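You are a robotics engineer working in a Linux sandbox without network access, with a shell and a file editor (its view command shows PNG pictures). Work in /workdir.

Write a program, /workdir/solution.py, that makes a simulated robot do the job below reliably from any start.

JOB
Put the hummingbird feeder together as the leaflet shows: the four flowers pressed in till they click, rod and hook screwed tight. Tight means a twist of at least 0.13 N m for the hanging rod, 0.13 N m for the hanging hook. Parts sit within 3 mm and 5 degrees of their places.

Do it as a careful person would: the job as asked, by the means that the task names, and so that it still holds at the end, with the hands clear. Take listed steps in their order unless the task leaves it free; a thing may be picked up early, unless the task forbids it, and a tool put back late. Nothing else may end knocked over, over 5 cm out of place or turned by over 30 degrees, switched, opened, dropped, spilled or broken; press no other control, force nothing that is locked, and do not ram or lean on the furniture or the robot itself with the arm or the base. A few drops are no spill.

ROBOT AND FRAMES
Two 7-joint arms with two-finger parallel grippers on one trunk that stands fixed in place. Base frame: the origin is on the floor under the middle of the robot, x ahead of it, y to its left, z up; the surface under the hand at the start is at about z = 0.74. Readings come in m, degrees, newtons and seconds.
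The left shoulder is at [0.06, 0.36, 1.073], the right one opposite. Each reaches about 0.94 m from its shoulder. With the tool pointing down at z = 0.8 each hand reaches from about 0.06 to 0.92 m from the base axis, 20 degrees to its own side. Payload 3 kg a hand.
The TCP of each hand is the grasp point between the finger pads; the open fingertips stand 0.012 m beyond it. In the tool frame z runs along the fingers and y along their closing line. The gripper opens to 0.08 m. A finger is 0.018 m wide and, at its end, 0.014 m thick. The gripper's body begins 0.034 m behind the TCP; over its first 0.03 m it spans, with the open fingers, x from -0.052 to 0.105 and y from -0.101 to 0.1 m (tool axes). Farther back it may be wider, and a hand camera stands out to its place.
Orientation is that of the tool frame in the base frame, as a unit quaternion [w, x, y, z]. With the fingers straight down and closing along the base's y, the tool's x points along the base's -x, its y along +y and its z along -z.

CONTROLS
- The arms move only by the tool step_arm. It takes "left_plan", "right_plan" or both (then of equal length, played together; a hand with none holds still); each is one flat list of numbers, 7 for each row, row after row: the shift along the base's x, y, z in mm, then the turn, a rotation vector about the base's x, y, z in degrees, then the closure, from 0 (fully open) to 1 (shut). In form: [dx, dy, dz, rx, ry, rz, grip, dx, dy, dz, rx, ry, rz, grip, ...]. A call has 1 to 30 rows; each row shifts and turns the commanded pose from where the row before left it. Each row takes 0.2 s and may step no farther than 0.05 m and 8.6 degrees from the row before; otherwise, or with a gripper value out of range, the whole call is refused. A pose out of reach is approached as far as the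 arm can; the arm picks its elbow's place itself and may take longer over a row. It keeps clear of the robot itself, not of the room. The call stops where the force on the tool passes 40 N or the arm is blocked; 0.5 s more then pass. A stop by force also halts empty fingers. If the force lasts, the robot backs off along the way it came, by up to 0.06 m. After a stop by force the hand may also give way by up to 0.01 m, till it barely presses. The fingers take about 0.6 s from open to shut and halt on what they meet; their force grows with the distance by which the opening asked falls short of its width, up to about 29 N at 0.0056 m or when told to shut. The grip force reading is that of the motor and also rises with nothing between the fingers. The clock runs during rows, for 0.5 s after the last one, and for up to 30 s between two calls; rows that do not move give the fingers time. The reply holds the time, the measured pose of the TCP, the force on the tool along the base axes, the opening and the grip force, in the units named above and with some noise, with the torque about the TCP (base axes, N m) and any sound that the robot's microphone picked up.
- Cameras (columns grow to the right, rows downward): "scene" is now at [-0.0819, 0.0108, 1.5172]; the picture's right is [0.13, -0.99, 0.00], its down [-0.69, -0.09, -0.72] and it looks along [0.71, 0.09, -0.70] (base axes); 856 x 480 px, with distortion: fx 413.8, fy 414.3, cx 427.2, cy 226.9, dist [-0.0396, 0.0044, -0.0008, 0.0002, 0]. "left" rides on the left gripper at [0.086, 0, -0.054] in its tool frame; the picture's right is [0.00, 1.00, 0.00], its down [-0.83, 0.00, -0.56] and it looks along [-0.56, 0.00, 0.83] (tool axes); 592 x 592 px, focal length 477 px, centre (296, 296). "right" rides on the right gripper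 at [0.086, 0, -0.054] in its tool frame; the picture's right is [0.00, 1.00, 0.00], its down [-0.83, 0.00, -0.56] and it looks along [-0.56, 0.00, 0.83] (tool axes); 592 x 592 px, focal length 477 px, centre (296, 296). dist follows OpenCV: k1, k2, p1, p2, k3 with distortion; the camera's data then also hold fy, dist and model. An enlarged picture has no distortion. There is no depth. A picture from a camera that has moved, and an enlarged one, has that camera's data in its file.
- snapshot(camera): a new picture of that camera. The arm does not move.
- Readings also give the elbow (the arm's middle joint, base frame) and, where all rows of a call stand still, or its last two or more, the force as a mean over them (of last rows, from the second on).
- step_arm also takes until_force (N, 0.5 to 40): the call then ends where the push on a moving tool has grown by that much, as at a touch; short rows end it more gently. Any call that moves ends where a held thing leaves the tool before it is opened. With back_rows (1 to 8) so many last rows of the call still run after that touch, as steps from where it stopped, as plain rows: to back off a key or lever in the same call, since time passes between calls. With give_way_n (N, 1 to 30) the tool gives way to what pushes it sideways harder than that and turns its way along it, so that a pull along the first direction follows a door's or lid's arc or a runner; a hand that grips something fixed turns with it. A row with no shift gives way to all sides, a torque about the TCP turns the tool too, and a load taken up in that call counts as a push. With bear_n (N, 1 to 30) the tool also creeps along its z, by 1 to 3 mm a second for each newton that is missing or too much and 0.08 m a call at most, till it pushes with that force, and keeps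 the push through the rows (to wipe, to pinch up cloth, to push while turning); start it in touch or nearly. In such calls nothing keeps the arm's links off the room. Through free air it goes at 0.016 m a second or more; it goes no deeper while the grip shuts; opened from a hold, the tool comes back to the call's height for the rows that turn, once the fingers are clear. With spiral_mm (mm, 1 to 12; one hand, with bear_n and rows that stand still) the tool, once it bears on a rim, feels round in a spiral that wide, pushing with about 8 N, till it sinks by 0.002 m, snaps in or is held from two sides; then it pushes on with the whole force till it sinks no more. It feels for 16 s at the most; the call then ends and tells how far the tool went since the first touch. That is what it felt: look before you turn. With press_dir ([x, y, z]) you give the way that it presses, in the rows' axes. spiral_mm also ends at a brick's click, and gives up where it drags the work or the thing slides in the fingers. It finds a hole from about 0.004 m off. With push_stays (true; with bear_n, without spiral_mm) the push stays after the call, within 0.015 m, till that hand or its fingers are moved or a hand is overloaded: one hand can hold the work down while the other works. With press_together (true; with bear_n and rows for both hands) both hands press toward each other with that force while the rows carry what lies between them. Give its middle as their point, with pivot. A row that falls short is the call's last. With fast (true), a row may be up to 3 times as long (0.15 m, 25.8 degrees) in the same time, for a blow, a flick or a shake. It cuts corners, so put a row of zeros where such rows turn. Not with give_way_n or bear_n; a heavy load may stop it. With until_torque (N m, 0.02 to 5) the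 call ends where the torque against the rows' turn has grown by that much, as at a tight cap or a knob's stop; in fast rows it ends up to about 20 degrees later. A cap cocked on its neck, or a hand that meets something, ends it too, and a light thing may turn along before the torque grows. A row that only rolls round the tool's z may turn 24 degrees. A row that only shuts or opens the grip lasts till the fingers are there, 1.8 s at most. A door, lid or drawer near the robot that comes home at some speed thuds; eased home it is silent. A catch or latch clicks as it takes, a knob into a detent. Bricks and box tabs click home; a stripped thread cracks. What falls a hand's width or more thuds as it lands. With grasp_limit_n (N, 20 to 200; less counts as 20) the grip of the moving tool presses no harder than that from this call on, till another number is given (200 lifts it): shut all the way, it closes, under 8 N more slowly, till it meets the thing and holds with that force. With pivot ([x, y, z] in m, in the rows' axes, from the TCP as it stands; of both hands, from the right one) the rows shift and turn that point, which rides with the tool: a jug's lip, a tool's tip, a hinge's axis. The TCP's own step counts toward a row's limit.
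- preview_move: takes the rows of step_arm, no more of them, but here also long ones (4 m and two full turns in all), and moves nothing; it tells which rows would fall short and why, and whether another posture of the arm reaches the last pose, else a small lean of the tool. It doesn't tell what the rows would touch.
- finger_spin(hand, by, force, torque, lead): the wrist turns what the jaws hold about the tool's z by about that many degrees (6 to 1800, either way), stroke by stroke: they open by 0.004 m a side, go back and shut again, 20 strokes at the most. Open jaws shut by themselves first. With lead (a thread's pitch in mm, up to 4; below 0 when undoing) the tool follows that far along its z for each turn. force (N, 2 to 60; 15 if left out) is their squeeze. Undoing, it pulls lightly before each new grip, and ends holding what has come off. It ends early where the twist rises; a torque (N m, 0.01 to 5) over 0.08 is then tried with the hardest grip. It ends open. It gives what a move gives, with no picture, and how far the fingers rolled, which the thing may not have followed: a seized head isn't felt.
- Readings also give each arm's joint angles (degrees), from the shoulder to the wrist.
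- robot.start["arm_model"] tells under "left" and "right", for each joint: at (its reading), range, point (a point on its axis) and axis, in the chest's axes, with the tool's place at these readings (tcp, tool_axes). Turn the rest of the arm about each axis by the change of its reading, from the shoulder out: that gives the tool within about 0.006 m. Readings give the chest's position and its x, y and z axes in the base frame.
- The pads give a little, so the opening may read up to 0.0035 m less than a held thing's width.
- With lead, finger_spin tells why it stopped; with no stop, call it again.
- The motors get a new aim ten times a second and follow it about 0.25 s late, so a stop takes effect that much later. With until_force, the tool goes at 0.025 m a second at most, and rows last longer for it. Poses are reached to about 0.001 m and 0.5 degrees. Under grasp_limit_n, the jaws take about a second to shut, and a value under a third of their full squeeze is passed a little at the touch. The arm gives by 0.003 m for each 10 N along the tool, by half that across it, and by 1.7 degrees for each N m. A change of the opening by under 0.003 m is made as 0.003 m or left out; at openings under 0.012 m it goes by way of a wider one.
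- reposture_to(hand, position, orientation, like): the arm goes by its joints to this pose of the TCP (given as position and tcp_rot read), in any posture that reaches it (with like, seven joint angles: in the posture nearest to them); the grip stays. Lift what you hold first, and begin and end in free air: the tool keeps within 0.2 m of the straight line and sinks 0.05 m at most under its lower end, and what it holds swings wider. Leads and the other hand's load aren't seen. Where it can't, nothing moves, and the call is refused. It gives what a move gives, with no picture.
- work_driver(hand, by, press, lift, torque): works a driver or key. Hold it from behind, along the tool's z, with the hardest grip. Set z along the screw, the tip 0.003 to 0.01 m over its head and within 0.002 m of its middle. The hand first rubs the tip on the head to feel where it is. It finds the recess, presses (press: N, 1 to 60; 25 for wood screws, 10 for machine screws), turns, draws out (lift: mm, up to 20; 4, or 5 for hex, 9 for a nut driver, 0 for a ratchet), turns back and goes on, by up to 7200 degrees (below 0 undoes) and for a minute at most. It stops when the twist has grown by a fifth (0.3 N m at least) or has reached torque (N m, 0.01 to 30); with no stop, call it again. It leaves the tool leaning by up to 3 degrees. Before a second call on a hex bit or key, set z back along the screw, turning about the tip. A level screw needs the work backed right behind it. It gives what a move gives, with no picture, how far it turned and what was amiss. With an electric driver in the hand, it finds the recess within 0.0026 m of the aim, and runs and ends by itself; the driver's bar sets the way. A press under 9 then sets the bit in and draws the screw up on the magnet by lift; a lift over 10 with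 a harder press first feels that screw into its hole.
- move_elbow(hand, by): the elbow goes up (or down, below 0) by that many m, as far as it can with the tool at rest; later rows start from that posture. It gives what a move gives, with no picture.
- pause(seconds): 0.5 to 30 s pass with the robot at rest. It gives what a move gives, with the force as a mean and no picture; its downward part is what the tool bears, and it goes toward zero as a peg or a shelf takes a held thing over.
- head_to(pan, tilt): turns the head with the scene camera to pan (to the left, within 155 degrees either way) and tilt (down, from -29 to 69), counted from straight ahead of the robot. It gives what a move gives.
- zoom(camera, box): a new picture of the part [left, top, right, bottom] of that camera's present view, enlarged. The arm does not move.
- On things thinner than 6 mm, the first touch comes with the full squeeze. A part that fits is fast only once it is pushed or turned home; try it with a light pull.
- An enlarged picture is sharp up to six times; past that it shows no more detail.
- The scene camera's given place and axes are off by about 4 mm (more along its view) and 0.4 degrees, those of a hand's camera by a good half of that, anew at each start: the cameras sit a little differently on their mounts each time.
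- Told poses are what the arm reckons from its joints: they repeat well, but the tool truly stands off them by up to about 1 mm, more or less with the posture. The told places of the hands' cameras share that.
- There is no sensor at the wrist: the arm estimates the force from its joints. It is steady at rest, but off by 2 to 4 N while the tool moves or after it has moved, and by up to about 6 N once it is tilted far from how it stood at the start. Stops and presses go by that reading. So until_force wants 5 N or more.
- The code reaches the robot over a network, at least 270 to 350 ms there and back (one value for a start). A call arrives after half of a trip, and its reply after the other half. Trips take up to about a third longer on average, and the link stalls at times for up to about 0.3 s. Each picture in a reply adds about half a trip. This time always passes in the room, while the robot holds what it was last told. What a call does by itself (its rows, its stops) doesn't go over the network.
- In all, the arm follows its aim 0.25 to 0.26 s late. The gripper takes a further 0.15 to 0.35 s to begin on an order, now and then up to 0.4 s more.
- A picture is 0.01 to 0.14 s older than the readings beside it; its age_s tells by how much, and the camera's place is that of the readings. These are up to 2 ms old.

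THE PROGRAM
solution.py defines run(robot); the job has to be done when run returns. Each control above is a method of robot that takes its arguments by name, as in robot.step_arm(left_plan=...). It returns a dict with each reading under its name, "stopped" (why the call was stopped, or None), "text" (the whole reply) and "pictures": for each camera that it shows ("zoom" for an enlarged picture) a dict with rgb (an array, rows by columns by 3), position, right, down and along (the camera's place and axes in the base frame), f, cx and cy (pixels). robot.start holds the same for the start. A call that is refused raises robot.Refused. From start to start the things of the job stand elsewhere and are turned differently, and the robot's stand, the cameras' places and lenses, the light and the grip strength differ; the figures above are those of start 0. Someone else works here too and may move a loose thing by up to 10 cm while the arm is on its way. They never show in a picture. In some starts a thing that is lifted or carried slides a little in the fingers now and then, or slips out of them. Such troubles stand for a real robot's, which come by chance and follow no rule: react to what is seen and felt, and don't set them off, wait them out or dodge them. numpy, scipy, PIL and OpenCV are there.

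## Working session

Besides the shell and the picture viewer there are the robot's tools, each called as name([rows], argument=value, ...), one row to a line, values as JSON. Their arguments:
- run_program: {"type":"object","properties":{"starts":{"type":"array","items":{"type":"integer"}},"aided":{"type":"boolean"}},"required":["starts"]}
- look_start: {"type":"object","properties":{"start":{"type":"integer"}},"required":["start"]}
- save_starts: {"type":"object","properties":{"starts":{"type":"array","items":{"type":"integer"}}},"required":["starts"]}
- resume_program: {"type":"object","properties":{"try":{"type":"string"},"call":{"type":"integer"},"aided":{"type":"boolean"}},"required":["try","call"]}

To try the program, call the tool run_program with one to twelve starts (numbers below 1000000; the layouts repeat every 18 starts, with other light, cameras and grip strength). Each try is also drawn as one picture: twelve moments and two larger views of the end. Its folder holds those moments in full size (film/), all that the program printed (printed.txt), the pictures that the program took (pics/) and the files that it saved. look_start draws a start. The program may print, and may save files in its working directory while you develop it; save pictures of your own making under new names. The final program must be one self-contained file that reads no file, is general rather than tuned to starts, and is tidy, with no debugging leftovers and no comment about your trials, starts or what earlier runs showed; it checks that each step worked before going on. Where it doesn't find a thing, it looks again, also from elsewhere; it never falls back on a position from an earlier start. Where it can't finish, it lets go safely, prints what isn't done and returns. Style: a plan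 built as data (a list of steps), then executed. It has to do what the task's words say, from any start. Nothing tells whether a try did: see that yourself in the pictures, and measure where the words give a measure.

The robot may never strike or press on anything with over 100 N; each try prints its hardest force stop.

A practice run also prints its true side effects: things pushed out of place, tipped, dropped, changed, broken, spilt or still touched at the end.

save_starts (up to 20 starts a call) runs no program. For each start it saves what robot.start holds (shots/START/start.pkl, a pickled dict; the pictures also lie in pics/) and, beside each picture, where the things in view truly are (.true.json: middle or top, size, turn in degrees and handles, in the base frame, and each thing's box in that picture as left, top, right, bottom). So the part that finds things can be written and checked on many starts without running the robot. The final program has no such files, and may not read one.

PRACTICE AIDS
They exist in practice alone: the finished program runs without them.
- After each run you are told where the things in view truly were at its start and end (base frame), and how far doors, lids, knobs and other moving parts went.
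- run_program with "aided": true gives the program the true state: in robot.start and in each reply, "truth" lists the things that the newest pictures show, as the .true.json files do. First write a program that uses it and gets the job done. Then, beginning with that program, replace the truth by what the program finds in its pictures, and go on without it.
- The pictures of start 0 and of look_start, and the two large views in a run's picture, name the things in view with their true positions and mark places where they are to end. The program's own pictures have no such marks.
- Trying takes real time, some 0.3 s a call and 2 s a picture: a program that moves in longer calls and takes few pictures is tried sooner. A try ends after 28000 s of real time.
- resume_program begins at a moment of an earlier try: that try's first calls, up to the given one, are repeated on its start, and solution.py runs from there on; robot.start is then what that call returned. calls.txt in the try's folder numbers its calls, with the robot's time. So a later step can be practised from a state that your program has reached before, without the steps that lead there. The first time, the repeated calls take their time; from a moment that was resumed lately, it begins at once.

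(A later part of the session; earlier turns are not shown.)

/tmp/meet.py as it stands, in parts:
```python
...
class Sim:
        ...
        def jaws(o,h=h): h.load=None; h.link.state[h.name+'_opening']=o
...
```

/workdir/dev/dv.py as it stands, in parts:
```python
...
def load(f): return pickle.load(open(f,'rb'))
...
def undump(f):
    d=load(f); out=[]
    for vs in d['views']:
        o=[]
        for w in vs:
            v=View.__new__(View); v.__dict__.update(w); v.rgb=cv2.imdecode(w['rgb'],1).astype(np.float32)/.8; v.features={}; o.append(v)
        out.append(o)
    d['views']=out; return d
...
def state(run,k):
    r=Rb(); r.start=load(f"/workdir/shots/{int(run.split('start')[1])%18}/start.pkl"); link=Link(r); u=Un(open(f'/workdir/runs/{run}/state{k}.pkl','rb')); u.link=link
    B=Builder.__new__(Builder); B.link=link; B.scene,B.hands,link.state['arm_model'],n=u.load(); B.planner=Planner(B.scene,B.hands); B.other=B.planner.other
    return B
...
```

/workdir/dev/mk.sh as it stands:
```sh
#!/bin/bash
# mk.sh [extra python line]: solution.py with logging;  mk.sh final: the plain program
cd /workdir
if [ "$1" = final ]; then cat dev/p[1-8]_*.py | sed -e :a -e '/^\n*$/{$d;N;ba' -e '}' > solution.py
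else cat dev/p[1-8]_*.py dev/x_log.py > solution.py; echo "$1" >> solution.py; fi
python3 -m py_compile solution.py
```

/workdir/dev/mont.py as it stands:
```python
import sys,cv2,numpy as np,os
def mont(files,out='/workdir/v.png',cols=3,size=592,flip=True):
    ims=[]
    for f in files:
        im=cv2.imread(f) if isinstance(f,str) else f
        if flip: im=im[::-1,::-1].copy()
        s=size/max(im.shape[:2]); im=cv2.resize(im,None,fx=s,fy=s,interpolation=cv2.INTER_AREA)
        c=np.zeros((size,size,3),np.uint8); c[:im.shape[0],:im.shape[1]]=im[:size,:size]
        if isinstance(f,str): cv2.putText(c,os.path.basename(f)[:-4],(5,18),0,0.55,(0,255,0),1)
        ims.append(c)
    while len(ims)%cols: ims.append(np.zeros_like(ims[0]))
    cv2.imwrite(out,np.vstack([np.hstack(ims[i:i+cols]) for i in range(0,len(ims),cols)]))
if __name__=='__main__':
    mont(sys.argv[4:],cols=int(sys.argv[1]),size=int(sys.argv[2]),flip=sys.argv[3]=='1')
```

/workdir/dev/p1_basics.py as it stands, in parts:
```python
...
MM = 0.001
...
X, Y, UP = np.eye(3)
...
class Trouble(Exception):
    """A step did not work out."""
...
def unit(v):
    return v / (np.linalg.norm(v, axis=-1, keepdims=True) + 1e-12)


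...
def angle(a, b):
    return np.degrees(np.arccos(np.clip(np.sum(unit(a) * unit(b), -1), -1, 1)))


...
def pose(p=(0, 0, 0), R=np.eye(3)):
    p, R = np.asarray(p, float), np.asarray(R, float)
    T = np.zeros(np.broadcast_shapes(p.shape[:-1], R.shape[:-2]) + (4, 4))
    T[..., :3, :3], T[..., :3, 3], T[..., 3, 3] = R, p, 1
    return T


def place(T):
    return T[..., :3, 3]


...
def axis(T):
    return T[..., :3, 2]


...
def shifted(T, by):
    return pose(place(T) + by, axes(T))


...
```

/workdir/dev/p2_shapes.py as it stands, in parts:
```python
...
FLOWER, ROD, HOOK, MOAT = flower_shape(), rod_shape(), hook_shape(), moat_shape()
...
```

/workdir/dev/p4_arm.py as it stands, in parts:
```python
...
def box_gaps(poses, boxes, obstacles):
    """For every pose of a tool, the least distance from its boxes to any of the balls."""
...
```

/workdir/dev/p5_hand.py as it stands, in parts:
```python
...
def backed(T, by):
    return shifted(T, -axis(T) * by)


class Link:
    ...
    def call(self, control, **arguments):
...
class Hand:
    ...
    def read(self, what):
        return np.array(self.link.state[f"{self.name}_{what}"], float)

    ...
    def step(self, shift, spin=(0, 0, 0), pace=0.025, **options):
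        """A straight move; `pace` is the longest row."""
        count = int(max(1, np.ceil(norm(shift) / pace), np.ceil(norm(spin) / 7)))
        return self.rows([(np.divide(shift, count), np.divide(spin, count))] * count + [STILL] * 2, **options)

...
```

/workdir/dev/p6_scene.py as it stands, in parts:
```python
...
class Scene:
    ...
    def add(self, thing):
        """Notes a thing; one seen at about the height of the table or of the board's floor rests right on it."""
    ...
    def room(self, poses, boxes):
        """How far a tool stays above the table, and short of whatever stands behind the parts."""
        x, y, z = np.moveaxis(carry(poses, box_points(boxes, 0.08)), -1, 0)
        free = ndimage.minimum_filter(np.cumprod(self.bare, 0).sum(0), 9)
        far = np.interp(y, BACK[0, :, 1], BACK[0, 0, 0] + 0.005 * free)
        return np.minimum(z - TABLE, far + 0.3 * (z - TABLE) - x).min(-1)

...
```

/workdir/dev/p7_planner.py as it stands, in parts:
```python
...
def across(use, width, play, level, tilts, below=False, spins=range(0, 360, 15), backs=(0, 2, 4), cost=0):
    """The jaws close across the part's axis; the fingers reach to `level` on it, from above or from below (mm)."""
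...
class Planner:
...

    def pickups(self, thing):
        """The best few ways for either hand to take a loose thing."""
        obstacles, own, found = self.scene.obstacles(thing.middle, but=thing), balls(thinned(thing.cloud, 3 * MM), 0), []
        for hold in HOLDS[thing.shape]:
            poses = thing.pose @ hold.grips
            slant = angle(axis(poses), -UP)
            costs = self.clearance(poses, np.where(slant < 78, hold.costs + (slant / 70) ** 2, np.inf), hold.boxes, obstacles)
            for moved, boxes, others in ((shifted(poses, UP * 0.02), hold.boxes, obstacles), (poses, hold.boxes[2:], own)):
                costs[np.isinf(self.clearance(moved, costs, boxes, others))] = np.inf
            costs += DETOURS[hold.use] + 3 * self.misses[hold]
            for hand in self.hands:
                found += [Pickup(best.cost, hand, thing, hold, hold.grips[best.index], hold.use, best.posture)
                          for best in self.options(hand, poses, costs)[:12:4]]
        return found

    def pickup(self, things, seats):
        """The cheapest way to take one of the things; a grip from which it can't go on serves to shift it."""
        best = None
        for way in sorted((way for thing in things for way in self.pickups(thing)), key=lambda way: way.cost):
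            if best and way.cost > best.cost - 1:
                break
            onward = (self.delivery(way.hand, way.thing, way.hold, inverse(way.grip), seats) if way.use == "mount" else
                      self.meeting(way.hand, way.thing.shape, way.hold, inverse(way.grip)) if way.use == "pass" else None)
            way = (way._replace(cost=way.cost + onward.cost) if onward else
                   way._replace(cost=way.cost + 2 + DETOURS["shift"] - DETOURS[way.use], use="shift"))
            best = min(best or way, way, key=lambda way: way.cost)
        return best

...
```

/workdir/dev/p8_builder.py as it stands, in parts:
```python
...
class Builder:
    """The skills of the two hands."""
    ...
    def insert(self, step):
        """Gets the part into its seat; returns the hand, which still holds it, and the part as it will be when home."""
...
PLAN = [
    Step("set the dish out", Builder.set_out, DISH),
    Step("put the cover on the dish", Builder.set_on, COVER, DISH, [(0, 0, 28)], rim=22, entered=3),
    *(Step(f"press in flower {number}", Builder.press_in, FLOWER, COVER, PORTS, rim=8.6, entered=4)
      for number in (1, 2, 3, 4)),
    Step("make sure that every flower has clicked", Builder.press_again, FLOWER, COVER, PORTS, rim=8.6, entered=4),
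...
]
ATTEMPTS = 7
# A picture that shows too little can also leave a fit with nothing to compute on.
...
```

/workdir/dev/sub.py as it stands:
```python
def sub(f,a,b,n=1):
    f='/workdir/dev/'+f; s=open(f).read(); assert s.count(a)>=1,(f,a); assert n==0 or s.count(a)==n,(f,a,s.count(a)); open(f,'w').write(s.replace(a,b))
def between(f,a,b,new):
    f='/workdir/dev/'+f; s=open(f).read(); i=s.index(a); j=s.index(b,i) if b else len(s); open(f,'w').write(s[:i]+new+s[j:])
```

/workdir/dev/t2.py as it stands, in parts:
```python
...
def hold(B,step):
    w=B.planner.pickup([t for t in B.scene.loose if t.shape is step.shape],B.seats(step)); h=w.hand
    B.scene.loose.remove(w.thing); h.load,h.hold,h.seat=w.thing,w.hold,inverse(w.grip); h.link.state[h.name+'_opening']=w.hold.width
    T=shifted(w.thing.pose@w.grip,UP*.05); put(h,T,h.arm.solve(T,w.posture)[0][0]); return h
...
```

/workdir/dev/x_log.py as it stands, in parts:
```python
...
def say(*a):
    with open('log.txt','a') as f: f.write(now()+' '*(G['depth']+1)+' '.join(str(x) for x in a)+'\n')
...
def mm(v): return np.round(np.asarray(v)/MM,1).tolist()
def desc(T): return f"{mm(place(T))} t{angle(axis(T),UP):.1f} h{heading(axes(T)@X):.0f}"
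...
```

resume_program(try="050_start76", call=198)

```text
start 76: the program ran to its end; ended at 630 s after 195 calls; force stops 1, the hardest at 40 N; side effects: none; picture: runs/052_start76/film.png
truly, at the start (base frame, m): nectar dish middle [0.76, 0.075, 0.772], turned 5.0 degrees; feeder cover middle [0.664, 0.35, 0.752], turned -50.0 degrees; ant moat middle [0.858, -0.061, 0.752], turned -67.0 degrees; feeder flower middle [0.642, -0.017, 0.751], turned 129.0 degrees; feeder flower middle [0.727, -0.061, 0.759], turned -154.0 degrees; feeder flower middle [0.637, -0.108, 0.751], turned 112.0 degrees; feeder flower middle [0.672, -0.186, 0.759], turned -118.0 degrees; hanging rod middle [0.767, -0.135, 0.812], turned -90.0 degrees; hanging hook middle [0.776, -0.23, 0.759], turned -78.0 degrees; feeder parts board middle [0.735, -0.135, 0.753], turned -90.0 degrees
truly, at the end (base frame, m): feeder cover middle [0.565, 0.134, 0.78], turned 110.0 degrees; ant moat middle [0.858, -0.061, 0.752], turned -67.0 degrees; feeder flower middle [0.548, 0.183, 0.781], turned 122.0 degrees; feeder flower middle [0.614, 0.151, 0.781], turned 34.0 degrees; feeder flower middle [0.516, 0.116, 0.781], turned -101.0 degrees; feeder flower middle [0.583, 0.085, 0.781], turned 5.0 degrees; hanging rod middle [0.565, 0.134, 0.857], turned -162.0 degrees; hanging hook middle [0.775, -0.229, 0.758], turned -78.0 degrees; feeder parts board middle [0.735, -0.135, 0.753], turned -90.0 degrees
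[ 165  326.8] screw the rod on: the rod is not where it should be
```

```bash
cd /workdir; sed -n '/add rod/,$p' runs/052_start76/log.txt | grep -v "overlook\|find_feeder\|add board\|add moat\|add hook\|sight right rod v[12]s5\|sight left rod v[12]s5" | cut -c1-200 | head -50
```

```text
[ 191  353.8]  add rod -> [763.7, -121.8, 759.1] t90.5 h-43
[ 193  353.8]   meeting right rod -> cost 1.3
[ 193  353.8]  pickup  -> right pass hold7 cost 6.9 [763.7, -121.8, 759.1] t90.5 h-43
[ 195  366.8]  travel right -> [771.5, -92.1, 814.7] t1 az-107 q[19, 57, 2, 68, -4, 54, -51]
[ 200  374.0]  take rod -> 5.2
[ 202  376.6]  sight right rod v1s1 0.82 moved(tool) [0.7, 0.0, -0.2] 0.3deg [763.1, -121.9, 807.8] t90.3 h176
[ 202  376.6]  hand_over right
[ 202  376.6]   meeting right rod -> cost 1.2
[ 204  383.1]   travel right -> [634.0, -151.0, 930.9] t80 az-89 q[-13, 31, 17, 115, 82, 72, -144]
[ 206  387.4]   travel left -> [634.1, -119.4, 1075.5] t10 az59 q[30, 35, 11, 70, 1, 69, -81]
[ 208  387.4]   sight left rod v2s13 0.71 moved(tool) [0.4, 0.3, -0.1] 0.2deg [634.5, -150.2, 899.7] t9.8 h89
[ 212  395.7]   take rod -> 20.0
[ 215  402.6]  travel left -> [554.3, 139.7, 916.2] t0 az-166 q[20, 12, 4, 129, -1, 40, 38]
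[ 215  402.6]  lookout left -> cost 3.3
[ 217  407.4]  travel right -> [701.0, -5.7, 940.4] t18 az-45 q[17, 46, 11, 70, 9, 71, -113]
[ 219  407.4]  compare rod 0.94 0.88 part [554.5, 140.6, 816.9] t0.2 h-138 by [0.5, 1.4, -1.2] base [553.6, 140.4, 767.9] t0.2 h-16 by [-0.9, 0.3, 0.0]
[ 223  414.8]    ~ step_arm left {'until_force': 6} stopped in row 2 (left hand): force F [-1.3, 0.2, -0.3] at [554.1, 139.8, 896.4]
[ 223  414.8] insert  -> load [555.7, 139.6, 797.4] t0.6 h-138 seat [553.6, 140.4, 791.9] t0.0 h-138
[ 223  414.8] start_thread left
[ 223  414.8]  park right
[ 224  418.0]   travel right -> [419.2, -549.7, 1019.7] t0 az-180 q[-21, -21, -7, 149, -3, 52, -25]
[ 227  428.4] come_over rod
[ 227  428.4]  park right
[ 227  428.4]   travel right -> [419.6, -549.8, 1019.5] t0 az180 q[-21, -21, -7, 149, -3, 52, -25]
[ 230  434.0]  travel left -> [557.2, 138.9, 944.4] t0 az22 q[13, 9, 12, 127, -3, 44, -132]
[ 238  444.9]  take rod -> 20.0
[ 244  453.7] stroke left rod -> 225 push 7 spin -0.5 part [558.0, 138.3, 797.0] t0.0 h122 spare 211 az 158 
[ 246  458.2]  take rod -> 20.0
[ 252  466.2] stroke left rod -> 135 push 7 spin -1.5 part [559.5, 138.5, 796.4] t0.0 h-13 spare 255 az -158 
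[ 254  470.2]  take rod -> 20.0
[ 260  479.2] stroke left rod -> 225 push 7 spin -0.5 part [558.7, 138.5, 795.9] t0.0 h120 spare 213 az 157 
[ 262  483.2]  take rod -> 20.0
[ 268  491.2] stroke left rod -> 135 push 7 spin -3.5 part [559.1, 137.6, 795.2] t0.0 h-14 spare 257 az -158 
[ 270  495.6]  take rod -> 20.0
[ 276  504.9] stroke left rod -> 225 push 7 spin -0.5 part [559.3, 137.8, 794.8] t0.0 h122 spare 214 az 157 
[ 278  509.0]  take rod -> 20.0
[ 284  517.0] stroke left rod -> 135 push 7 spin -0.5 part [559.6, 138.0, 794.1] t0.0 h-14 spare 257 az -158 
[ 286  521.4]  take rod -> 20.0
[ 292  530.5] stroke left rod -> 225 push 7 spin -2.0 part [560.4, 136.9, 793.8] t0.0 h119 spare 213 az 157 
[ 294  534.9]  take rod -> 20.0
[ 300  543.1] stroke left rod -> 135 push 7 spin -0.5 part [560.3, 136.7, 793.3] t0.0 h-14 spare 258 az -158 
[ 302  547.2]  take rod -> 20.0
[ 308  556.0] stroke left rod -> 225 push 7 spin 1.0 part [560.8, 135.8, 793.1] t0.0 h121 spare 215 az 158 
[ 310  560.5]  take rod -> 20.0
[ 316  568.5] stroke left rod -> 135 push 7 spin -4.0 part [561.1, 134.7, 792.1] t0.0 h-12 spare 258 az -158 
[ 318  573.0]  take rod -> 20.0
[ 324  582.0] stroke left rod -> 225 push 7 spin 19.5 part [561.7, 134.1, 792.0] t0.0 h123 spare 215 az 157 
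[ 326  585.9]  take rod -> 20.0
[ 328  588.7]  lean  -> 16 F [-3.4  2.2 14.7] z 889.6
[ 329  590.5]     turned F [-0.8 -1.3  9.8] T [0.31 0.1  0.16] z 888.1 open 20.0
```

```bash
cd /workdir; sed -n '/ 326 /,$p' runs/052_start76/log.txt | cut -c1-230 | head -40; grep -h "stroke.*push 23" runs/050_start*/log.txt | cut -c1-70 | tr '\n' ';'
```

```text
[ 326  585.9]  take rod -> 20.0
[ 328  588.7]  lean  -> 16 F [-3.4  2.2 14.7] z 889.6
[ 329  590.5]     turned F [-0.8 -1.3  9.8] T [0.31 0.1  0.16] z 888.1 open 20.0
[ 330  591.9]  lean  -> 16 F [-2.7 -0.5 14.7] z 888.1
[ 331  593.7]     turned F [-0.5 -0.4 13.9] T [0.01 0.23 0.16] z 887.2 open 20.0
[ 332  595.1]  lean  -> 16 F [-1.2 -0.1 14.4] z 887.2
[ 333  596.9]     turned F [-3.1  0.1 17. ] T [-0.09  0.02  0.31] z 886.7 open 20.0
[ 336  600.7]  sight left rod v1s5 0.92 moved(tool) [0.2, -0.2, 0.0] 0.4deg [562.3, 133.5, 791.9] t0.4 h79
[ 337  600.7] stroke left rod -> 45 push 16 spin -35.0 part [562.3, 133.5, 791.9] t0.0 h79 spare 173 az 112 
[ 339  604.8]  take rod -> 20.0
[ 343  610.1]     ~ step_arm left {} stops so far: 1, the hardest at 40 N | stopped in row 2 (left hand): the force on the tool passed its limit at 40 N (the readings are from after the s F [-1.7, -2.2, 1.0] at [562.7, 132.9, 886.
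[ 345  612.9]  lean  -> 23 F [-7.   1.5 21.9] z 886.6
[ 346  614.8]     turned F [-0.7 -0.7 22.2] T [-0.38  0.31  0.28] z 886.4 open 20.0
[ 346  614.8]  lean  -> 23 F [-0.7 -0.7 22.2] z 886.4
[ 347  616.5]     turned F [ 3.3 -2.6 15.6] T [0.09 0.14 0.4 ] z 886.4 open 20.0
[ 348  617.9]  lean  -> 23 F [-1.8 -1.4 25.6] z 886.4
[ 349  619.7]     turned F [ 0.1 -6.6 24.4] T [ 0.7  -0.07  0.1 ] z 886.4 open 20.0
[ 352  623.5]  sight left rod v1s5 0.97 moved(tool) [1.1, -0.4, 0.0] 0.4deg [564.2, 133.6, 791.8] t0.2 h35
[ 354  627.1]  sight left rod v2s5 0.96 moved(tool) [-0.3, -0.2, 0.2] 0.2deg [564.6, 133.9, 791.6] t0.2 h33
[ 355  627.1] stroke left rod -> 45 push 23 spin -17.0 part [564.6, 133.9, 791.6] t0.0 h33 spare 302 az -113 
[ 336  559.6] stroke right rod -> 45 push 23 spin -34.5 part [570.0, 1;[ 551  938.4] stroke left hook -> 45 push 23 spin -35.0 part [573.6, 1;[ 327  578.9] stroke right rod -> 45 push 23 spin -39.5 part [577.3, 1;[ 510  903.7] stroke right hook -> 45 push 23 spin -34.5 part [576.6, ;[ 321  553.7] stroke right rod -> 45 push 23 spin -28.0 part [560.9, 2;[ 557  977.9] stroke right hook -> 45 push 23 spin -30.0 part [564.2, ;[ 337  585.8] stroke right rod -> 45 push 23 spin -30.0 part [560.7, 1;[ 528  927.6] stroke left hook -> 45 push 23 spin -34.5 part [570.9, 1;[ 332  575.0] stroke right rod -> 45 push 23 spin -28.5 part [558.4, 1;[ 525  921.0] stroke left hook -> 45 push 23 spin -26.5 part [570.7, 1;[ 344  644.9] stroke right rod -> 45 push 23 spin -19.5 part [570.1, 1;[ 554 1055.8] stroke left hook -> 45 push 23 spin -34.5 part [581.4, 1;[ 316  558.7] stroke right rod -> 45 push 23 spin -28.0 part [564.7, 1;[ 513  931.1] stroke right hook -> 45 push 23 spin -43.0 part [568.7, ;[ 335  567.6] stroke right rod -> 45 push 23 spin -40.0 part [565.2, 1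;[ 554  953.1] stroke right hook -> 45 push 23 spin -33.5 part [565.1, ;[ 363  600.6] stroke right rod -> 45 push 23 spin -22.0 part [559.6, 1;[ 603 1021.8] stroke right hook -> 45 push 23 spin -34.5 part [565.1, ;[ 361  577.4] stroke right rod -> 45 push 23 spin -28.5 part [575.0, 1;[ 647 1079.1] stroke right hook -> 45 push 23 spin -35.5 part [577.7, ;[ 454  751.8] stroke right rod -> 45 push 23 spin -28.5 part [559.3, 6;[ 650 1109.5] stroke left hook -> 45 push 23 spin -41.5 part [565.4, 6;
```

```bash
cd /workdir; python3 - <<'E'
exec(open('dev/sub.py').read())
sub('p8_builder.py','ATTEMPTS = 7','ATTEMPTS = 9')
E
cat > dev/x_drop.py <<'E'
_bring=Builder.bring; DROPPED=set(); RNG=np.random.default_rng()
def bring(self,hand,step):
    k=[s is step for s in PLAN].index(True)
    if k in DROPS and k not in DROPPED:
        DROPPED.add(k)
        to=(np.array([.6,.1,0])-place(hand.pose))*(1,1,0)
        if place(hand.load.pose)[2]<.83:
            hand.step(UP*RNG.uniform(0,.03)); hand.step(unit(to)*RNG.uniform(0,.03),RNG.normal(0,4,3))
            say('DROP',desc(hand.load.pose)); hand.jaws(hand.hold.opening); self.link.call('pause',seconds=1.5)
            raise Trouble('Done dropping')
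    return _bring(self,hand,step)
Builder.bring=bring
_p2=print
def print(*a,**k):
    if 'Done dropping' in str(a[0]): say('##',*a)
    else: _p2(*a,**k)
E
dev/mk.sh "LIMIT=3500; DROPS=(0,1,2,4,7,8,9)
$(cat dev/x_drop.py)"
```

```text
(no output)
```

run_program(starts=[0,1,2,3,5,6,7,8])

```text
start 0: the program ran to its end; ended at 1473 s after 897 calls; force stops 0; side effects: none; picture: runs/053_start0/film.png
truly, at the start (base frame, m): nectar dish middle [0.768, 0.102, 0.772], turned -135.0 degrees; feeder cover middle [0.633, 0.36, 0.752], turned -82.0 degrees; ant moat middle [0.858, -0.124, 0.752], turned -72.0 degrees; feeder flower middle [0.641, -0.103, 0.751], turned -128.0 degrees; feeder flower middle [0.718, -0.304, 0.753], turned 149.0 degrees; feeder flower middle [0.639, -0.201, 0.751], turned -6.0 degrees; feeder flower middle [0.81, -0.309, 0.751], turned 44.0 degrees; hanging rod middle [0.767, -0.135, 0.812], turned -90.0 degrees; hanging hook middle [0.727, -0.056, 0.758], turned 161.0 degrees; feeder parts board middle [0.735, -0.135, 0.753], turned -90.0 degrees
truly, at the end (base frame, m): feeder cover middle [0.565, 0.127, 0.78], turned -81.0 degrees; ant moat middle [0.566, 0.127, 0.898], turned 34.0 degrees; feeder flower middle [0.514, 0.119, 0.781], turned -126.0 degrees; feeder flower middle [0.617, 0.135, 0.781], turned 174.0 degrees; feeder flower middle [0.558, 0.178, 0.781], turned 24.0 degrees; feeder flower middle [0.573, 0.075, 0.781], turned -67.0 degrees; hanging rod middle [0.566, 0.126, 0.856], turned 136.0 degrees; hanging hook middle [0.566, 0.126, 0.941], turned -53.0 degrees
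[ 161  235.9] press in flower 1: the flower slipped out of the left hand

start 1: the program ran to its end; ended at 1431 s after 828 calls; force stops 0; side effects: none; picture: runs/053_start1/film.png
truly, at the start (base frame, m): nectar dish middle [0.787, 0.116, 0.772], turned -88.0 degrees; feeder cover middle [0.655, 0.334, 0.752], turned -101.0 degrees; ant moat middle [0.767, -0.073, 0.76], turned -90.0 degrees; feeder flower middle [0.678, 0.029, 0.753], turned 14.0 degrees; feeder flower middle [0.638, -0.12, 0.751], turned 171.0 degrees; feeder flower middle [0.827, -0.26, 0.751], turned 171.0 degrees; feeder flower middle [0.641, -0.163, 0.751], turned -82.0 degrees; hanging rod middle [0.767, -0.135, 0.812], turned -90.0 degrees; hanging hook middle [0.671, -0.219, 0.778], turned -43.0 degrees; feeder parts board middle [0.735, -0.135, 0.753], turned -90.0 degrees
truly, at the end (base frame, m): feeder cover middle [0.563, 0.142, 0.78], turned -99.0 degrees; ant moat middle [0.563, 0.142, 0.898], turned 75.0 degrees; feeder flower middle [0.512, 0.15, 0.781], turned 140.0 degrees; feeder flower middle [0.614, 0.133, 0.781], turned -53.0 degrees; feeder flower middle [0.571, 0.193, 0.781], turned 22.0 degrees; feeder flower middle [0.555, 0.091, 0.781], turned 35.0 degrees; hanging rod middle [0.563, 0.142, 0.856], turned -115.0 degrees; hanging hook middle [0.563, 0.142, 0.941], turned 126.0 degrees
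[  31   36.8] set the dish out: the dish is not where it should be

start 2: the program ran to its end; ended at 797 s after 550 calls; force stops 0; side effects: none; picture: runs/053_start2/film.png
truly, at the start (base frame, m): nectar dish middle [0.807, 0.232, 0.772], turned 80.0 degrees; feeder cover middle [0.793, 0.449, 0.752], turned 78.0 degrees; ant moat middle [0.872, 0.087, 0.752], turned 145.0 degrees; feeder flower middle [0.801, -0.114, 0.751], turned 43.0 degrees; feeder flower middle [0.64, 0.077, 0.751], turned -128.0 degrees; feeder flower middle [0.638, -0.008, 0.751], turned -108.0 degrees; feeder flower middle [0.67, -0.069, 0.76], turned 83.0 degrees; hanging rod middle [0.767, 0.015, 0.812], turned -90.0 degrees; hanging hook middle [0.732, 0.025, 0.756], turned 149.0 degrees; feeder parts board middle [0.735, 0.015, 0.753], turned -90.0 degrees
truly, at the end (base frame, m): nectar dish middle [0.562, 0.229, 0.772], turned 38.0 degrees; feeder cover middle [0.562, 0.229, 0.78], turned -92.0 degrees; ant moat middle [0.872, 0.087, 0.752], turned 145.0 degrees; feeder flower middle [0.564, 0.281, 0.781], turned 132.0 degrees; feeder flower middle [0.561, 0.177, 0.781], turned -167.0 degrees; feeder flower middle [0.51, 0.231, 0.781], turned -150.0 degrees; feeder flower middle [0.614, 0.228, 0.781], turned 89.0 degrees; hanging rod middle [0.73, 0.055, 0.758], turned -170.0 degrees; hanging hook middle [0.733, 0.024, 0.756], turned 146.0 degrees
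[ 397  582.7] screw the rod on: the rod slipped out of the right hand
[ 409  587.2] screw the rod on: no rod is in sight and within reach
[ 431  617.4] screw the rod on: no rod is in sight and within reach
[ 456  653.4] screw the rod on: no rod is in sight and within reach
[ 480  686.8] screw the rod on: no rod is in sight and within reach
[ 502  719.1] screw the rod on: no rod is in sight and within reach
[ 524  749.5] screw the rod on: no rod is in sight and within reach
[ 547  783.4] screw the rod on: no rod is in sight and within reach
[ 547  783.4] Not done: screw the rod on; slip the ant moat onto the rod; screw the hook on

start 3: the program ran to its end; ended at 1319 s after 768 calls; force stops 0; side effects: none; picture: runs/053_start3/film.png
truly, at the start (base frame, m): nectar dish middle [0.739, 0.157, 0.772], turned 0.0 degrees; feeder cover middle [0.762, 0.367, 0.752], turned 84.0 degrees; ant moat middle [0.766, -0.029, 0.76], turned -91.0 degrees; feeder flower middle [0.723, -0.085, 0.759], turned 91.0 degrees; feeder flower middle [0.636, 0.002, 0.751], turned -67.0 degrees; feeder flower middle [0.778, 0.083, 0.751], turned -108.0 degrees; feeder flower middle [0.635, -0.177, 0.751], turned -99.0 degrees; hanging rod middle [0.766, -0.091, 0.812], turned -91.0 degrees; hanging hook middle [0.763, -0.183, 0.756], turned -94.0 degrees; feeder parts board middle [0.734, -0.091, 0.753], turned -91.0 degrees
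truly, at the end (base frame, m): feeder cover middle [0.564, 0.175, 0.78], turned 14.0 degrees; ant moat middle [0.564, 0.175, 0.899], turned 56.0 degrees; feeder flower middle [0.614, 0.187, 0.781], turned -110.0 degrees; feeder flower middle [0.551, 0.226, 0.781], turned 89.0 degrees; feeder flower middle [0.513, 0.163, 0.781], turned -46.0 degrees; feeder flower middle [0.576, 0.125, 0.781], turned -136.0 degrees; hanging rod middle [0.564, 0.176, 0.857], turned 51.0 degrees; hanging hook middle [0.564, 0.175, 0.941], turned 59.0 degrees

start 5: the program ran to its end; ended at 1273 s after 775 calls; force stops 0; side effects: none; picture: runs/053_start5/film.png
truly, at the start (base frame, m): nectar dish middle [0.776, 0.177, 0.772], turned 31.0 degrees; feeder cover middle [0.616, 0.441, 0.752], turned 23.0 degrees; ant moat middle [0.848, -0.019, 0.752], turned -139.0 degrees; feeder flower middle [0.714, -0.214, 0.751], turned 79.0 degrees; feeder flower middle [0.787, -0.248, 0.751], turned 44.0 degrees; feeder flower middle [0.724, -0.158, 0.759], turned -109.0 degrees; feeder flower middle [0.64, -0.043, 0.751], turned 50.0 degrees; hanging rod middle [0.767, -0.085, 0.812], turned -90.0 degrees; hanging hook middle [0.767, -0.127, 0.756], turned -147.0 degrees; feeder parts board middle [0.735, -0.085, 0.753], turned -90.0 degrees
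truly, at the end (base frame, m): feeder cover middle [0.575, 0.18, 0.78], turned 42.0 degrees; ant moat middle [0.575, 0.181, 0.898], turned -67.0 degrees; feeder flower middle [0.61, 0.142, 0.781], turned 146.0 degrees; feeder flower middle [0.54, 0.219, 0.781], turned 87.0 degrees; feeder flower middle [0.536, 0.146, 0.781], turned -109.0 degrees; feeder flower middle [0.614, 0.215, 0.781], turned -168.0 degrees; hanging rod middle [0.575, 0.181, 0.856], turned 124.0 degrees; hanging hook middle [0.575, 0.181, 0.941], turned -40.0 degrees

start 6: the program ran to its end; ended at 1419 s after 813 calls; force stops 0; side effects: none; picture: runs/053_start6/film.png
truly, at the start (base frame, m): nectar dish middle [0.774, 0.117, 0.772], turned 2.0 degrees; feeder cover middle [0.672, 0.372, 0.752], turned 92.0 degrees; ant moat middle [0.767, -0.073, 0.76], turned -90.0 degrees; feeder flower middle [0.671, -0.141, 0.759], turned -175.0 degrees; feeder flower middle [0.793, 0.022, 0.751], turned 173.0 degrees; feeder flower middle [0.816, -0.303, 0.753], turned 139.0 degrees; feeder flower middle [0.649, -0.016, 0.751], turned 65.0 degrees; hanging rod middle [0.767, -0.135, 0.812], turned -90.0 degrees; hanging hook middle [0.736, -0.211, 0.756], turned -30.0 degrees; feeder parts board middle [0.735, -0.135, 0.753], turned -90.0 degrees
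truly, at the end (base frame, m): feeder cover middle [0.584, 0.171, 0.78], turned 87.0 degrees; ant moat middle [0.583, 0.171, 0.899], turned 40.0 degrees; feeder flower middle [0.532, 0.174, 0.781], turned -62.0 degrees; feeder flower middle [0.581, 0.119, 0.781], turned -168.0 degrees; feeder flower middle [0.587, 0.223, 0.781], turned -154.0 degrees; feeder flower middle [0.636, 0.168, 0.781], turned 117.0 degrees; hanging rod middle [0.584, 0.171, 0.857], turned -78.0 degrees; hanging hook middle [0.584, 0.171, 0.941], turned -39.0 degrees

start 7: the program ran to its end; ended at 1346 s after 837 calls; force stops 0; side effects: none; picture: runs/053_start7/film.png
truly, at the start (base frame, m): nectar dish middle [0.778, 0.176, 0.772], turned -106.0 degrees; feeder cover middle [0.647, 0.431, 0.752], turned 160.0 degrees; ant moat middle [0.861, -0.125, 0.752], turned -158.0 degrees; feeder flower middle [0.763, 0.042, 0.751], turned -81.0 degrees; feeder flower middle [0.64, -0.04, 0.751], turned -123.0 degrees; feeder flower middle [0.835, -0.194, 0.751], turned -91.0 degrees; feeder flower middle [0.732, -0.21, 0.751], turned 61.0 degrees; hanging rod middle [0.767, -0.085, 0.812], turned -90.0 degrees; hanging hook middle [0.64, -0.173, 0.754], turned 114.0 degrees
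truly, at the end (base frame, m): feeder cover middle [0.569, 0.186, 0.78], turned 145.0 degrees; ant moat middle [0.569, 0.185, 0.898], turned -45.0 degrees; feeder flower middle [0.599, 0.228, 0.781], turned -59.0 degrees; feeder flower middle [0.527, 0.216, 0.781], turned 145.0 degrees; feeder flower middle [0.54, 0.143, 0.781], turned -34.0 degrees; feeder flower middle [0.612, 0.156, 0.781], turned 115.0 degrees; hanging rod middle [0.569, 0.186, 0.856], turned 116.0 degrees; hanging hook middle [0.569, 0.186, 0.941], turned -49.0 degrees
[  69   92.6] set the dish out: the dish slipped out of the left hand
[ 282  417.2] press in flower 2: the flower slipped out of the right hand

start 8: the program ran to its end; ended at 1562 s after 906 calls; force stops 0; side effects: none; picture: runs/053_start8/film.png
truly, at the start (base frame, m): nectar dish middle [0.759, 0.155, 0.772], turned -72.0 degrees; feeder cover middle [0.725, 0.36, 0.752], turned -90.0 degrees; ant moat middle [0.767, -0.023, 0.76], turned -90.0 degrees; feeder flower middle [0.582, -0.015, 0.753], turned 120.0 degrees; feeder flower middle [0.758, -0.174, 0.759], turned -117.0 degrees; feeder flower middle [0.635, -0.121, 0.751], turned 44.0 degrees; feeder flower middle [0.722, 0.001, 0.759], turned -12.0 degrees; hanging rod middle [0.767, -0.085, 0.812], turned -90.0 degrees; hanging hook middle [0.832, -0.13, 0.748], turned -176.0 degrees; feeder parts board middle [0.735, -0.085, 0.753], turned -90.0 degrees
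truly, at the end (base frame, m): feeder cover middle [0.557, 0.161, 0.78], turned 155.0 degrees; ant moat middle [0.557, 0.161, 0.898], turned -140.0 degrees; feeder flower middle [0.579, 0.208, 0.781], turned 6.0 degrees; feeder flower middle [0.535, 0.114, 0.781], turned 110.0 degrees; feeder flower middle [0.51, 0.183, 0.781], turned 65.0 degrees; feeder flower middle [0.604, 0.139, 0.781], turned 93.0 degrees; hanging rod middle [0.557, 0.161, 0.857], turned 46.0 degrees; hanging hook middle [0.557, 0.161, 0.941], turned 58.0 degrees
[  48   59.5] set the dish out: the dish slipped out of the left hand
```

```bash
cd /workdir; grep -c snap runs/053_start*/log.txt | tr '\n' ' '; echo; sed -n '/===== 7/,$p' runs/053_start2/log.txt | grep -v "travel\|overlook\|find_feeder\|add board\|add moat\|recover\|survey" | cut -c1-190 | head -50; ls runs/053_start2/*.jpg | tail -4
```

```text
runs/053_start0/log.txt:4 runs/053_start1/log.txt:4 runs/053_start2/log.txt:4 runs/053_start3/log.txt:4 runs/053_start5/log.txt:4 runs/053_start6/log.txt:4 runs/053_start7/log.txt:4 runs/053_start8/log.txt:4 
[ 359  523.5] ===== 7 screw the rod on
[ 359  523.5]  pickup  -> left mount hold0 cost 2.1 [764.8, 17.7, 748.0] t0.0 h14
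[ 363  532.0]  sight left rod v1s5 0.93 moved(tool) [-2.0, 2.9, 0.2] 0.4deg [767.1, 15.4, 747.8] t0.3 h14
[ 367  539.2]  take rod -> 19.5
[ 369  541.9]  sight left rod v1s1 0.92 moved(tool) [-0.9, -0.2, 0.9] 0.2deg [766.3, 14.4, 796.8] t0.4 h13
[ 371  545.7]  DROP [738.6, 9.6, 823.9] t9.9 h14
[ 373  549.4] ## screw the rod on: Done dropping
[ 385  558.8]  add rod -> [740.5, -7.5, 758.8] t89.6 h18
[ 387  558.8]  add hook -> [715.8, 0.3, 761.8] t101.9 h147
[ 389  558.8]   meeting left rod -> None
[ 389  558.8]   meeting left rod -> cost 4.1
[ 389  558.8]   meeting right rod -> cost 1.2
[ 389  558.8]  pickup  -> right pass hold6 cost 11.8 [740.5, -7.5, 758.8] t89.6 h18
[ 392  573.8]  sight right rod v1s5 0.94 moved(tool) [-0.5, -0.0, 0.8] 0.5deg [740.7, -7.0, 758.5] t90.0 h7
[ 396  581.0]  take rod -> 4.6
[ 397  582.7]    ~ step_arm right {} stopped in row 6 (right hand): the held thing left the tool F [1.3, 0.8, -1.5] at [731.4, 57.9, 803.5]
[ 397  582.7] ## screw the rod on: the rod slipped out of the right hand
[ 405  587.2]  add rod -> [739.8, -6.5, 758.8] t89.2 h14
[ 407  587.2]  add hook -> [714.8, 1.0, 761.2] t101.1 h146
[ 409  587.2]  pickup  -> None
[ 409  587.2] ## screw the rod on: no rod is in sight and within reach
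[ 409  587.2] make_room 
[ 415  606.4]  take cover -> 29.3
[ 427  617.4]  add rod -> [739.1, -6.9, 758.8] t89.4 h18
[ 429  617.4]  add hook -> [714.0, 0.8, 761.6] t101.5 h145
[ 431  617.4]  pickup  -> None
[ 431  617.4] ## screw the rod on: no rod is in sight and within reach
[ 431  617.4] make_room 
[ 438  639.8]  take cover -> 28.3
[ 452  653.4]  add rod -> [739.4, -6.6, 758.8] t89.1 h-175
[ 454  653.4]  add hook -> [714.6, 0.8, 761.3] t101.2 h146
[ 456  653.4]  pickup  -> None
[ 456  653.4] ## screw the rod on: no rod is in sight and within reach
[ 456  653.4] make_room 
[ 462  675.5]  take cover -> 29.3
[ 476  686.8]  add rod -> [738.8, -7.5, 758.8] t89.5 h145
[ 478  686.8]  add hook -> [713.8, 0.1, 761.6] t101.5 h146
[ 480  686.8]  pickup  -> None
[ 480  686.8] ## screw the rod on: no rod is in sight and within reach
[ 480  686.8] make_room 
[ 486  707.7]  take cover -> 29.3
[ 498  719.1]  add rod -> [738.7, -6.8, 758.8] t89.3 h15
[ 500  719.1]  add hook -> [713.6, 0.8, 761.4] t101.4 h146
[ 502  719.1]  pickup  -> None
[ 502  719.1] ## screw the rod on: no rod is in sight and within reach
[ 502  719.1] make_room 
[ 508  737.8]  take cover -> 29.3
[ 520  749.5]  add rod -> [740.2, -6.9, 758.8] t89.2 h15
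[ 522  749.5]  add hook -> [715.5, 0.5, 761.1] t100.8 h147
[ 524  749.5]  pickup  -> None
runs/053_start2/v0352_compare_flower.jpg
runs/053_start2/v0363_sight_rod.jpg
runs/053_start2/v0369_sight_rod.jpg
runs/053_start2/v0392_sight_rod.jpg
```

View /workdir/runs/053_start2/v0392_sight_rod.jpg

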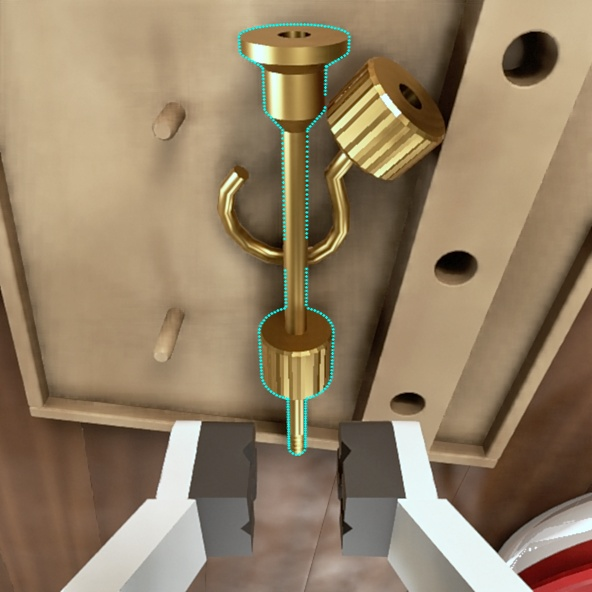

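```bash
cd /workdir; grep -h "slipped\|take rod\|pickup.*hold" runs/053_start*/log.txt | grep -B2 "rod slipped" | cut -c1-150; for f in runs/053_start*/log.txt; do sed -n '/===== 7/,/start_thread/p' $f | grep "pickup\|take rod\|sight.*v1s[18]\|put_down" | sed -n 4,12p | cut -c14-130; echo; done
```

```text
[ 389  558.8]  pickup  -> right pass hold6 cost 11.8 [740.5, -7.5, 758.8] t89.6 h18
[ 396  581.0]  take rod -> 4.6
[ 397  582.7] ## screw the rod on: the rod slipped out of the right hand
  pickup  -> left shift hold13 cost 15.7 [741.1, -161.5, 760.0] t91.0 h54
  take rod -> 5.1
  sight left rod v1s1 0.97 moved(tool) [0.6, 0.2, -1.8] 3.4deg [740.6, -162.9, 818.5] t92.5 h50
  put_down left
  pickup  -> left mount hold0 cost 1.9 [543.4, -66.9, 740.0] t0.1 h-4
  take rod -> 20.0
  sight left rod v1s1 0.93 moved(tool) [0.9, 0.2, -0.9] 1.0deg [544.2, -65.7, 790.2] t1.0 h-4

  pickup  -> right pass hold7 cost 8.1 [744.4, -143.6, 758.8] t90.2 h160
  take rod -> 5.0
  sight right rod v1s1 0.84 moved(tool) [0.5, 0.2, -0.6] 0.6deg [744.3, -143.9, 807.2] t90.2 h159
   take rod -> 19.8

  pickup  -> right pass hold6 cost 11.8 [740.5, -7.5, 758.8] t89.6 h18
  take rod -> 4.6
  pickup  -> None
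  pickup  -> None
  pickup  -> None
  pickup  -> None
  pickup  -> None
  pickup  -> None
  pickup  -> None

  pickup  -> right mount hold0 cost 1.4 [751.6, -68.5, 748.0] t0.1 h-0
  take rod -> 19.8
  sight right rod v1s1 0.93 moved(tool) [-0.1, 0.0, -0.7] 0.2deg [751.0, -69.3, 797.7] t0.0 h1

  pickup  -> right mount hold0 cost 1.4 [761.1, -60.1, 748.0] t0.2 h4
  take rod -> 19.7
  sight right rod v1s1 0.96 moved(tool) [-0.0, -0.1, -0.2] 0.1deg [760.8, -57.8, 798.0] t0.2 h4

  pickup  -> right mount hold0 cost 1.4 [758.2, -112.8, 748.0] t0.1 h3
  take rod -> 20.1
  sight right rod v1s1 0.96 moved(tool) [0.8, -0.2, -1.2] 0.6deg [756.3, -112.6, 797.2] t0.3 h1

  pickup  -> right mount hold0 cost 1.4 [765.4, -72.3, 748.0] t0.1 h-2
  take rod -> 19.6
  sight right rod v1s1 0.92 moved(tool) [0.0, 0.3, -0.7] 0.7deg [765.6, -70.9, 797.9] t0.6 h-4

  pickup  -> right pass hold4 cost 6.0 [756.7, -83.0, 758.8] t90.0 h21
  take rod -> 5.2
  sight right rod v1s1 0.98 moved(tool) [-0.0, -0.1, 0.1] 0.4deg [756.9, -83.1, 808.9] t90.5 h27
   take rod -> 20.0
```

```bash
cd /workdir/dev; export OMP_NUM_THREADS=1 OPENBLAS_NUM_THREADS=1; cat > /tmp/rodgrip2.py <<'E'
import sys; sys.path.insert(0,"/workdir/dev")
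from dv import *
B=state('053_start2',7); sc=B.scene
rod=[t for t in sc.loose if t.shape is ROD][0]
T0=undump('/workdir/runs/053_start2/d0392_sight.pkl')['pose']
sp=np.arange(0,360,7.5)
cands={'knurl5':across("shift",20.7,5,76,(-90,90),spins=sp,backs=(2,4,6)),'knurl5b':across("shift",20.7,5,70,(-90,90),spins=sp,backs=(2,4,6)),
 'foot':across("shift",12.8,6,4.5,(-90,90),spins=sp,backs=(2,4,6)),
 'flange':across("shift",21.7,6,-7,(-90,90),spins=sp,backs=(2,4,6)),
 **{f's{l}':across("shift",5.4,7,l,(-90,90),spins=sp,backs=(2,4,5.5)) for l in (21,39,56,97,107)}}
rng=np.random.default_rng(0); rows=[]
for n in range(8):
    rod.pose=shifted(T0,np.r_[rng.normal(0,1.2,2),0]*MM)
    obstacles=sc.obstacles(rod.middle,but=rod); row=[]
    for k,hold in cands.items():
        poses=rod.pose@hold.grips; ok=angle(axis(poses),-UP)<78
        row.append(np.minimum(box_gaps(poses[ok],hold.boxes,obstacles),sc.room(poses[ok],hold.boxes)).max()/MM)
    print(np.round(row,1),len(B.planner.pickups(rod)))
print(list(cands))
E
python3 /tmp/rodgrip2.py
```

```text
[ 0.3  0.3 -2.  -2.   0.   0.   2.7  1.3 -0.5] 6
[ 0.3  0.5 -2.  -2.   0.   0.   2.9  1.3 -0.3] 6
[ 0.   0.2 -2.  -2.   0.   0.   2.   1.  -0.8] 4
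[ 0.4  0.7 -2.  -2.   0.   0.   3.   1.3  0. ] 6
[ 0.   0.1 -2.  -1.5  0.   0.   1.7  0.5 -0.9] 3
[ 0.1  0.1 -2.  -2.   0.   0.   1.8  1.  -0.8] 4
[ 0.   0.  -2.  -2.   0.   0.   0.   0.  -1.5] 0
[ 0.   0.  -2.  -2.   0.   0.   1.1  0.  -1.1] 0
['knurl5', 'knurl5b', 'foot', 'flange', 's21', 's39', 's56', 's97', 's107']
```

```bash
cd /workdir; export OMP_NUM_THREADS=1 OPENBLAS_NUM_THREADS=1; python3 - <<'E'
exec(open('dev/sub.py').read())
sub('p7_planner.py','''    def pickups(self, thing):
        """The best few ways for either hand to take a loose thing."""
''','''    def pickups(self, thing, shallower=0):
        """The best few ways for either hand to take a loose thing; the fingers may reach less deep by so many mm."""
''')
sub('p7_planner.py','''            poses = thing.pose @ hold.grips
            slant''','''            grips = backed(hold.grips, shallower * MM)
            poses = thing.pose @ grips
            slant''')
sub('p7_planner.py','hold, hold.grips[best.index], hold.use','hold, grips[best.index], hold.use')
sub('p7_planner.py','''        best = None
        for way in sorted((way for thing in things for way in self.pickups(thing)), key=lambda way: way.cost):
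''','''        best, ways = None, []
        for shallower in (0, 1.3, 2.6):
            ways = ways or [way for thing in things for way in self.pickups(thing, shallower)]
        for way in sorted(ways, key=lambda way: way.cost):
''')
E
dev/mk.sh "LIMIT=2500; RESUME=('/workdir/runs/053_start2',7); STOP=7"; cd dev; sed -i 's/len(B.planner.pickups(rod)))/len(B.planner.pickups(rod)),len(B.planner.pickups(rod,1.3)),len(B.planner.pickups(rod,2.6)))/' /tmp/rodgrip2.py; python3 /tmp/rodgrip2.py
```

```text
[ 0.3  0.3 -2.  -2.   0.   0.   2.7  1.3 -0.5] 6 11 15
[ 0.3  0.5 -2.  -2.   0.   0.   2.9  1.3 -0.3] 6 11 16
[ 0.   0.2 -2.  -2.   0.   0.   2.   1.  -0.8] 4 7 13
[ 0.4  0.7 -2.  -2.   0.   0.   3.   1.3  0. ] 6 11 16
[ 0.   0.1 -2.  -1.5  0.   0.   1.7  0.5 -0.9] 3 6 10
[ 0.1  0.1 -2.  -2.   0.   0.   1.8  1.  -0.8] 4 7 13
[ 0.   0.  -2.  -2.   0.   0.   0.   0.  -1.5] 0 0 0
[ 0.   0.  -2.  -2.   0.   0.   1.1  0.  -1.1] 0 4 6
['knurl5', 'knurl5b', 'foot', 'flange', 's21', 's39', 's56', 's97', 's107']
```

resume_program(try="053_start2", call=409)

```text
start 2: the program ran to its end; ended at 937 s after 207 calls; force stops 0; side effects: none; picture: runs/054_start2/film.png
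truly, at the start (base frame, m): nectar dish middle [0.807, 0.232, 0.772], turned 80.0 degrees; feeder cover middle [0.793, 0.449, 0.752], turned 78.0 degrees; ant moat middle [0.872, 0.087, 0.752], turned 145.0 degrees; feeder flower middle [0.801, -0.114, 0.751], turned 43.0 degrees; feeder flower middle [0.64, 0.077, 0.751], turned -128.0 degrees; feeder flower middle [0.638, -0.008, 0.751], turned -108.0 degrees; feeder flower middle [0.67, -0.069, 0.76], turned 83.0 degrees; hanging rod middle [0.767, 0.015, 0.812], turned -90.0 degrees; hanging hook middle [0.732, 0.025, 0.756], turned 149.0 degrees; feeder parts board middle [0.735, 0.015, 0.753], turned -90.0 degrees
truly, at the end (base frame, m): feeder cover middle [0.567, 0.187, 0.78], turned 178.0 degrees; ant moat middle [0.872, 0.087, 0.752], turned 145.0 degrees; feeder flower middle [0.619, 0.185, 0.781], turned 42.0 degrees; feeder flower middle [0.515, 0.189, 0.781], turned 102.0 degrees; feeder flower middle [0.569, 0.239, 0.781], turned 120.0 degrees; feeder flower middle [0.565, 0.135, 0.781], turned -2.0 degrees; hanging rod middle [0.567, 0.187, 0.856], turned -129.0 degrees; hanging hook middle [0.735, 0.027, 0.756], turned 152.0 degrees; feeder parts board middle [0.735, 0.015, 0.753], turned -90.0 degrees
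[ 364  605.8] screw the rod on: the rod is not where it should be
```

```bash
cd /workdir; mkdir -p dev/bak7; cp dev/p*.py dev/bak7/; sed -i 's/RNG.normal(0,4,3)/RNG.normal(0,9,3)/' dev/x_drop.py; dev/mk.sh "LIMIT=3500; DROPS=(1,3,7,8,9)
$(cat dev/x_drop.py)"
```

```text
(no output)
```

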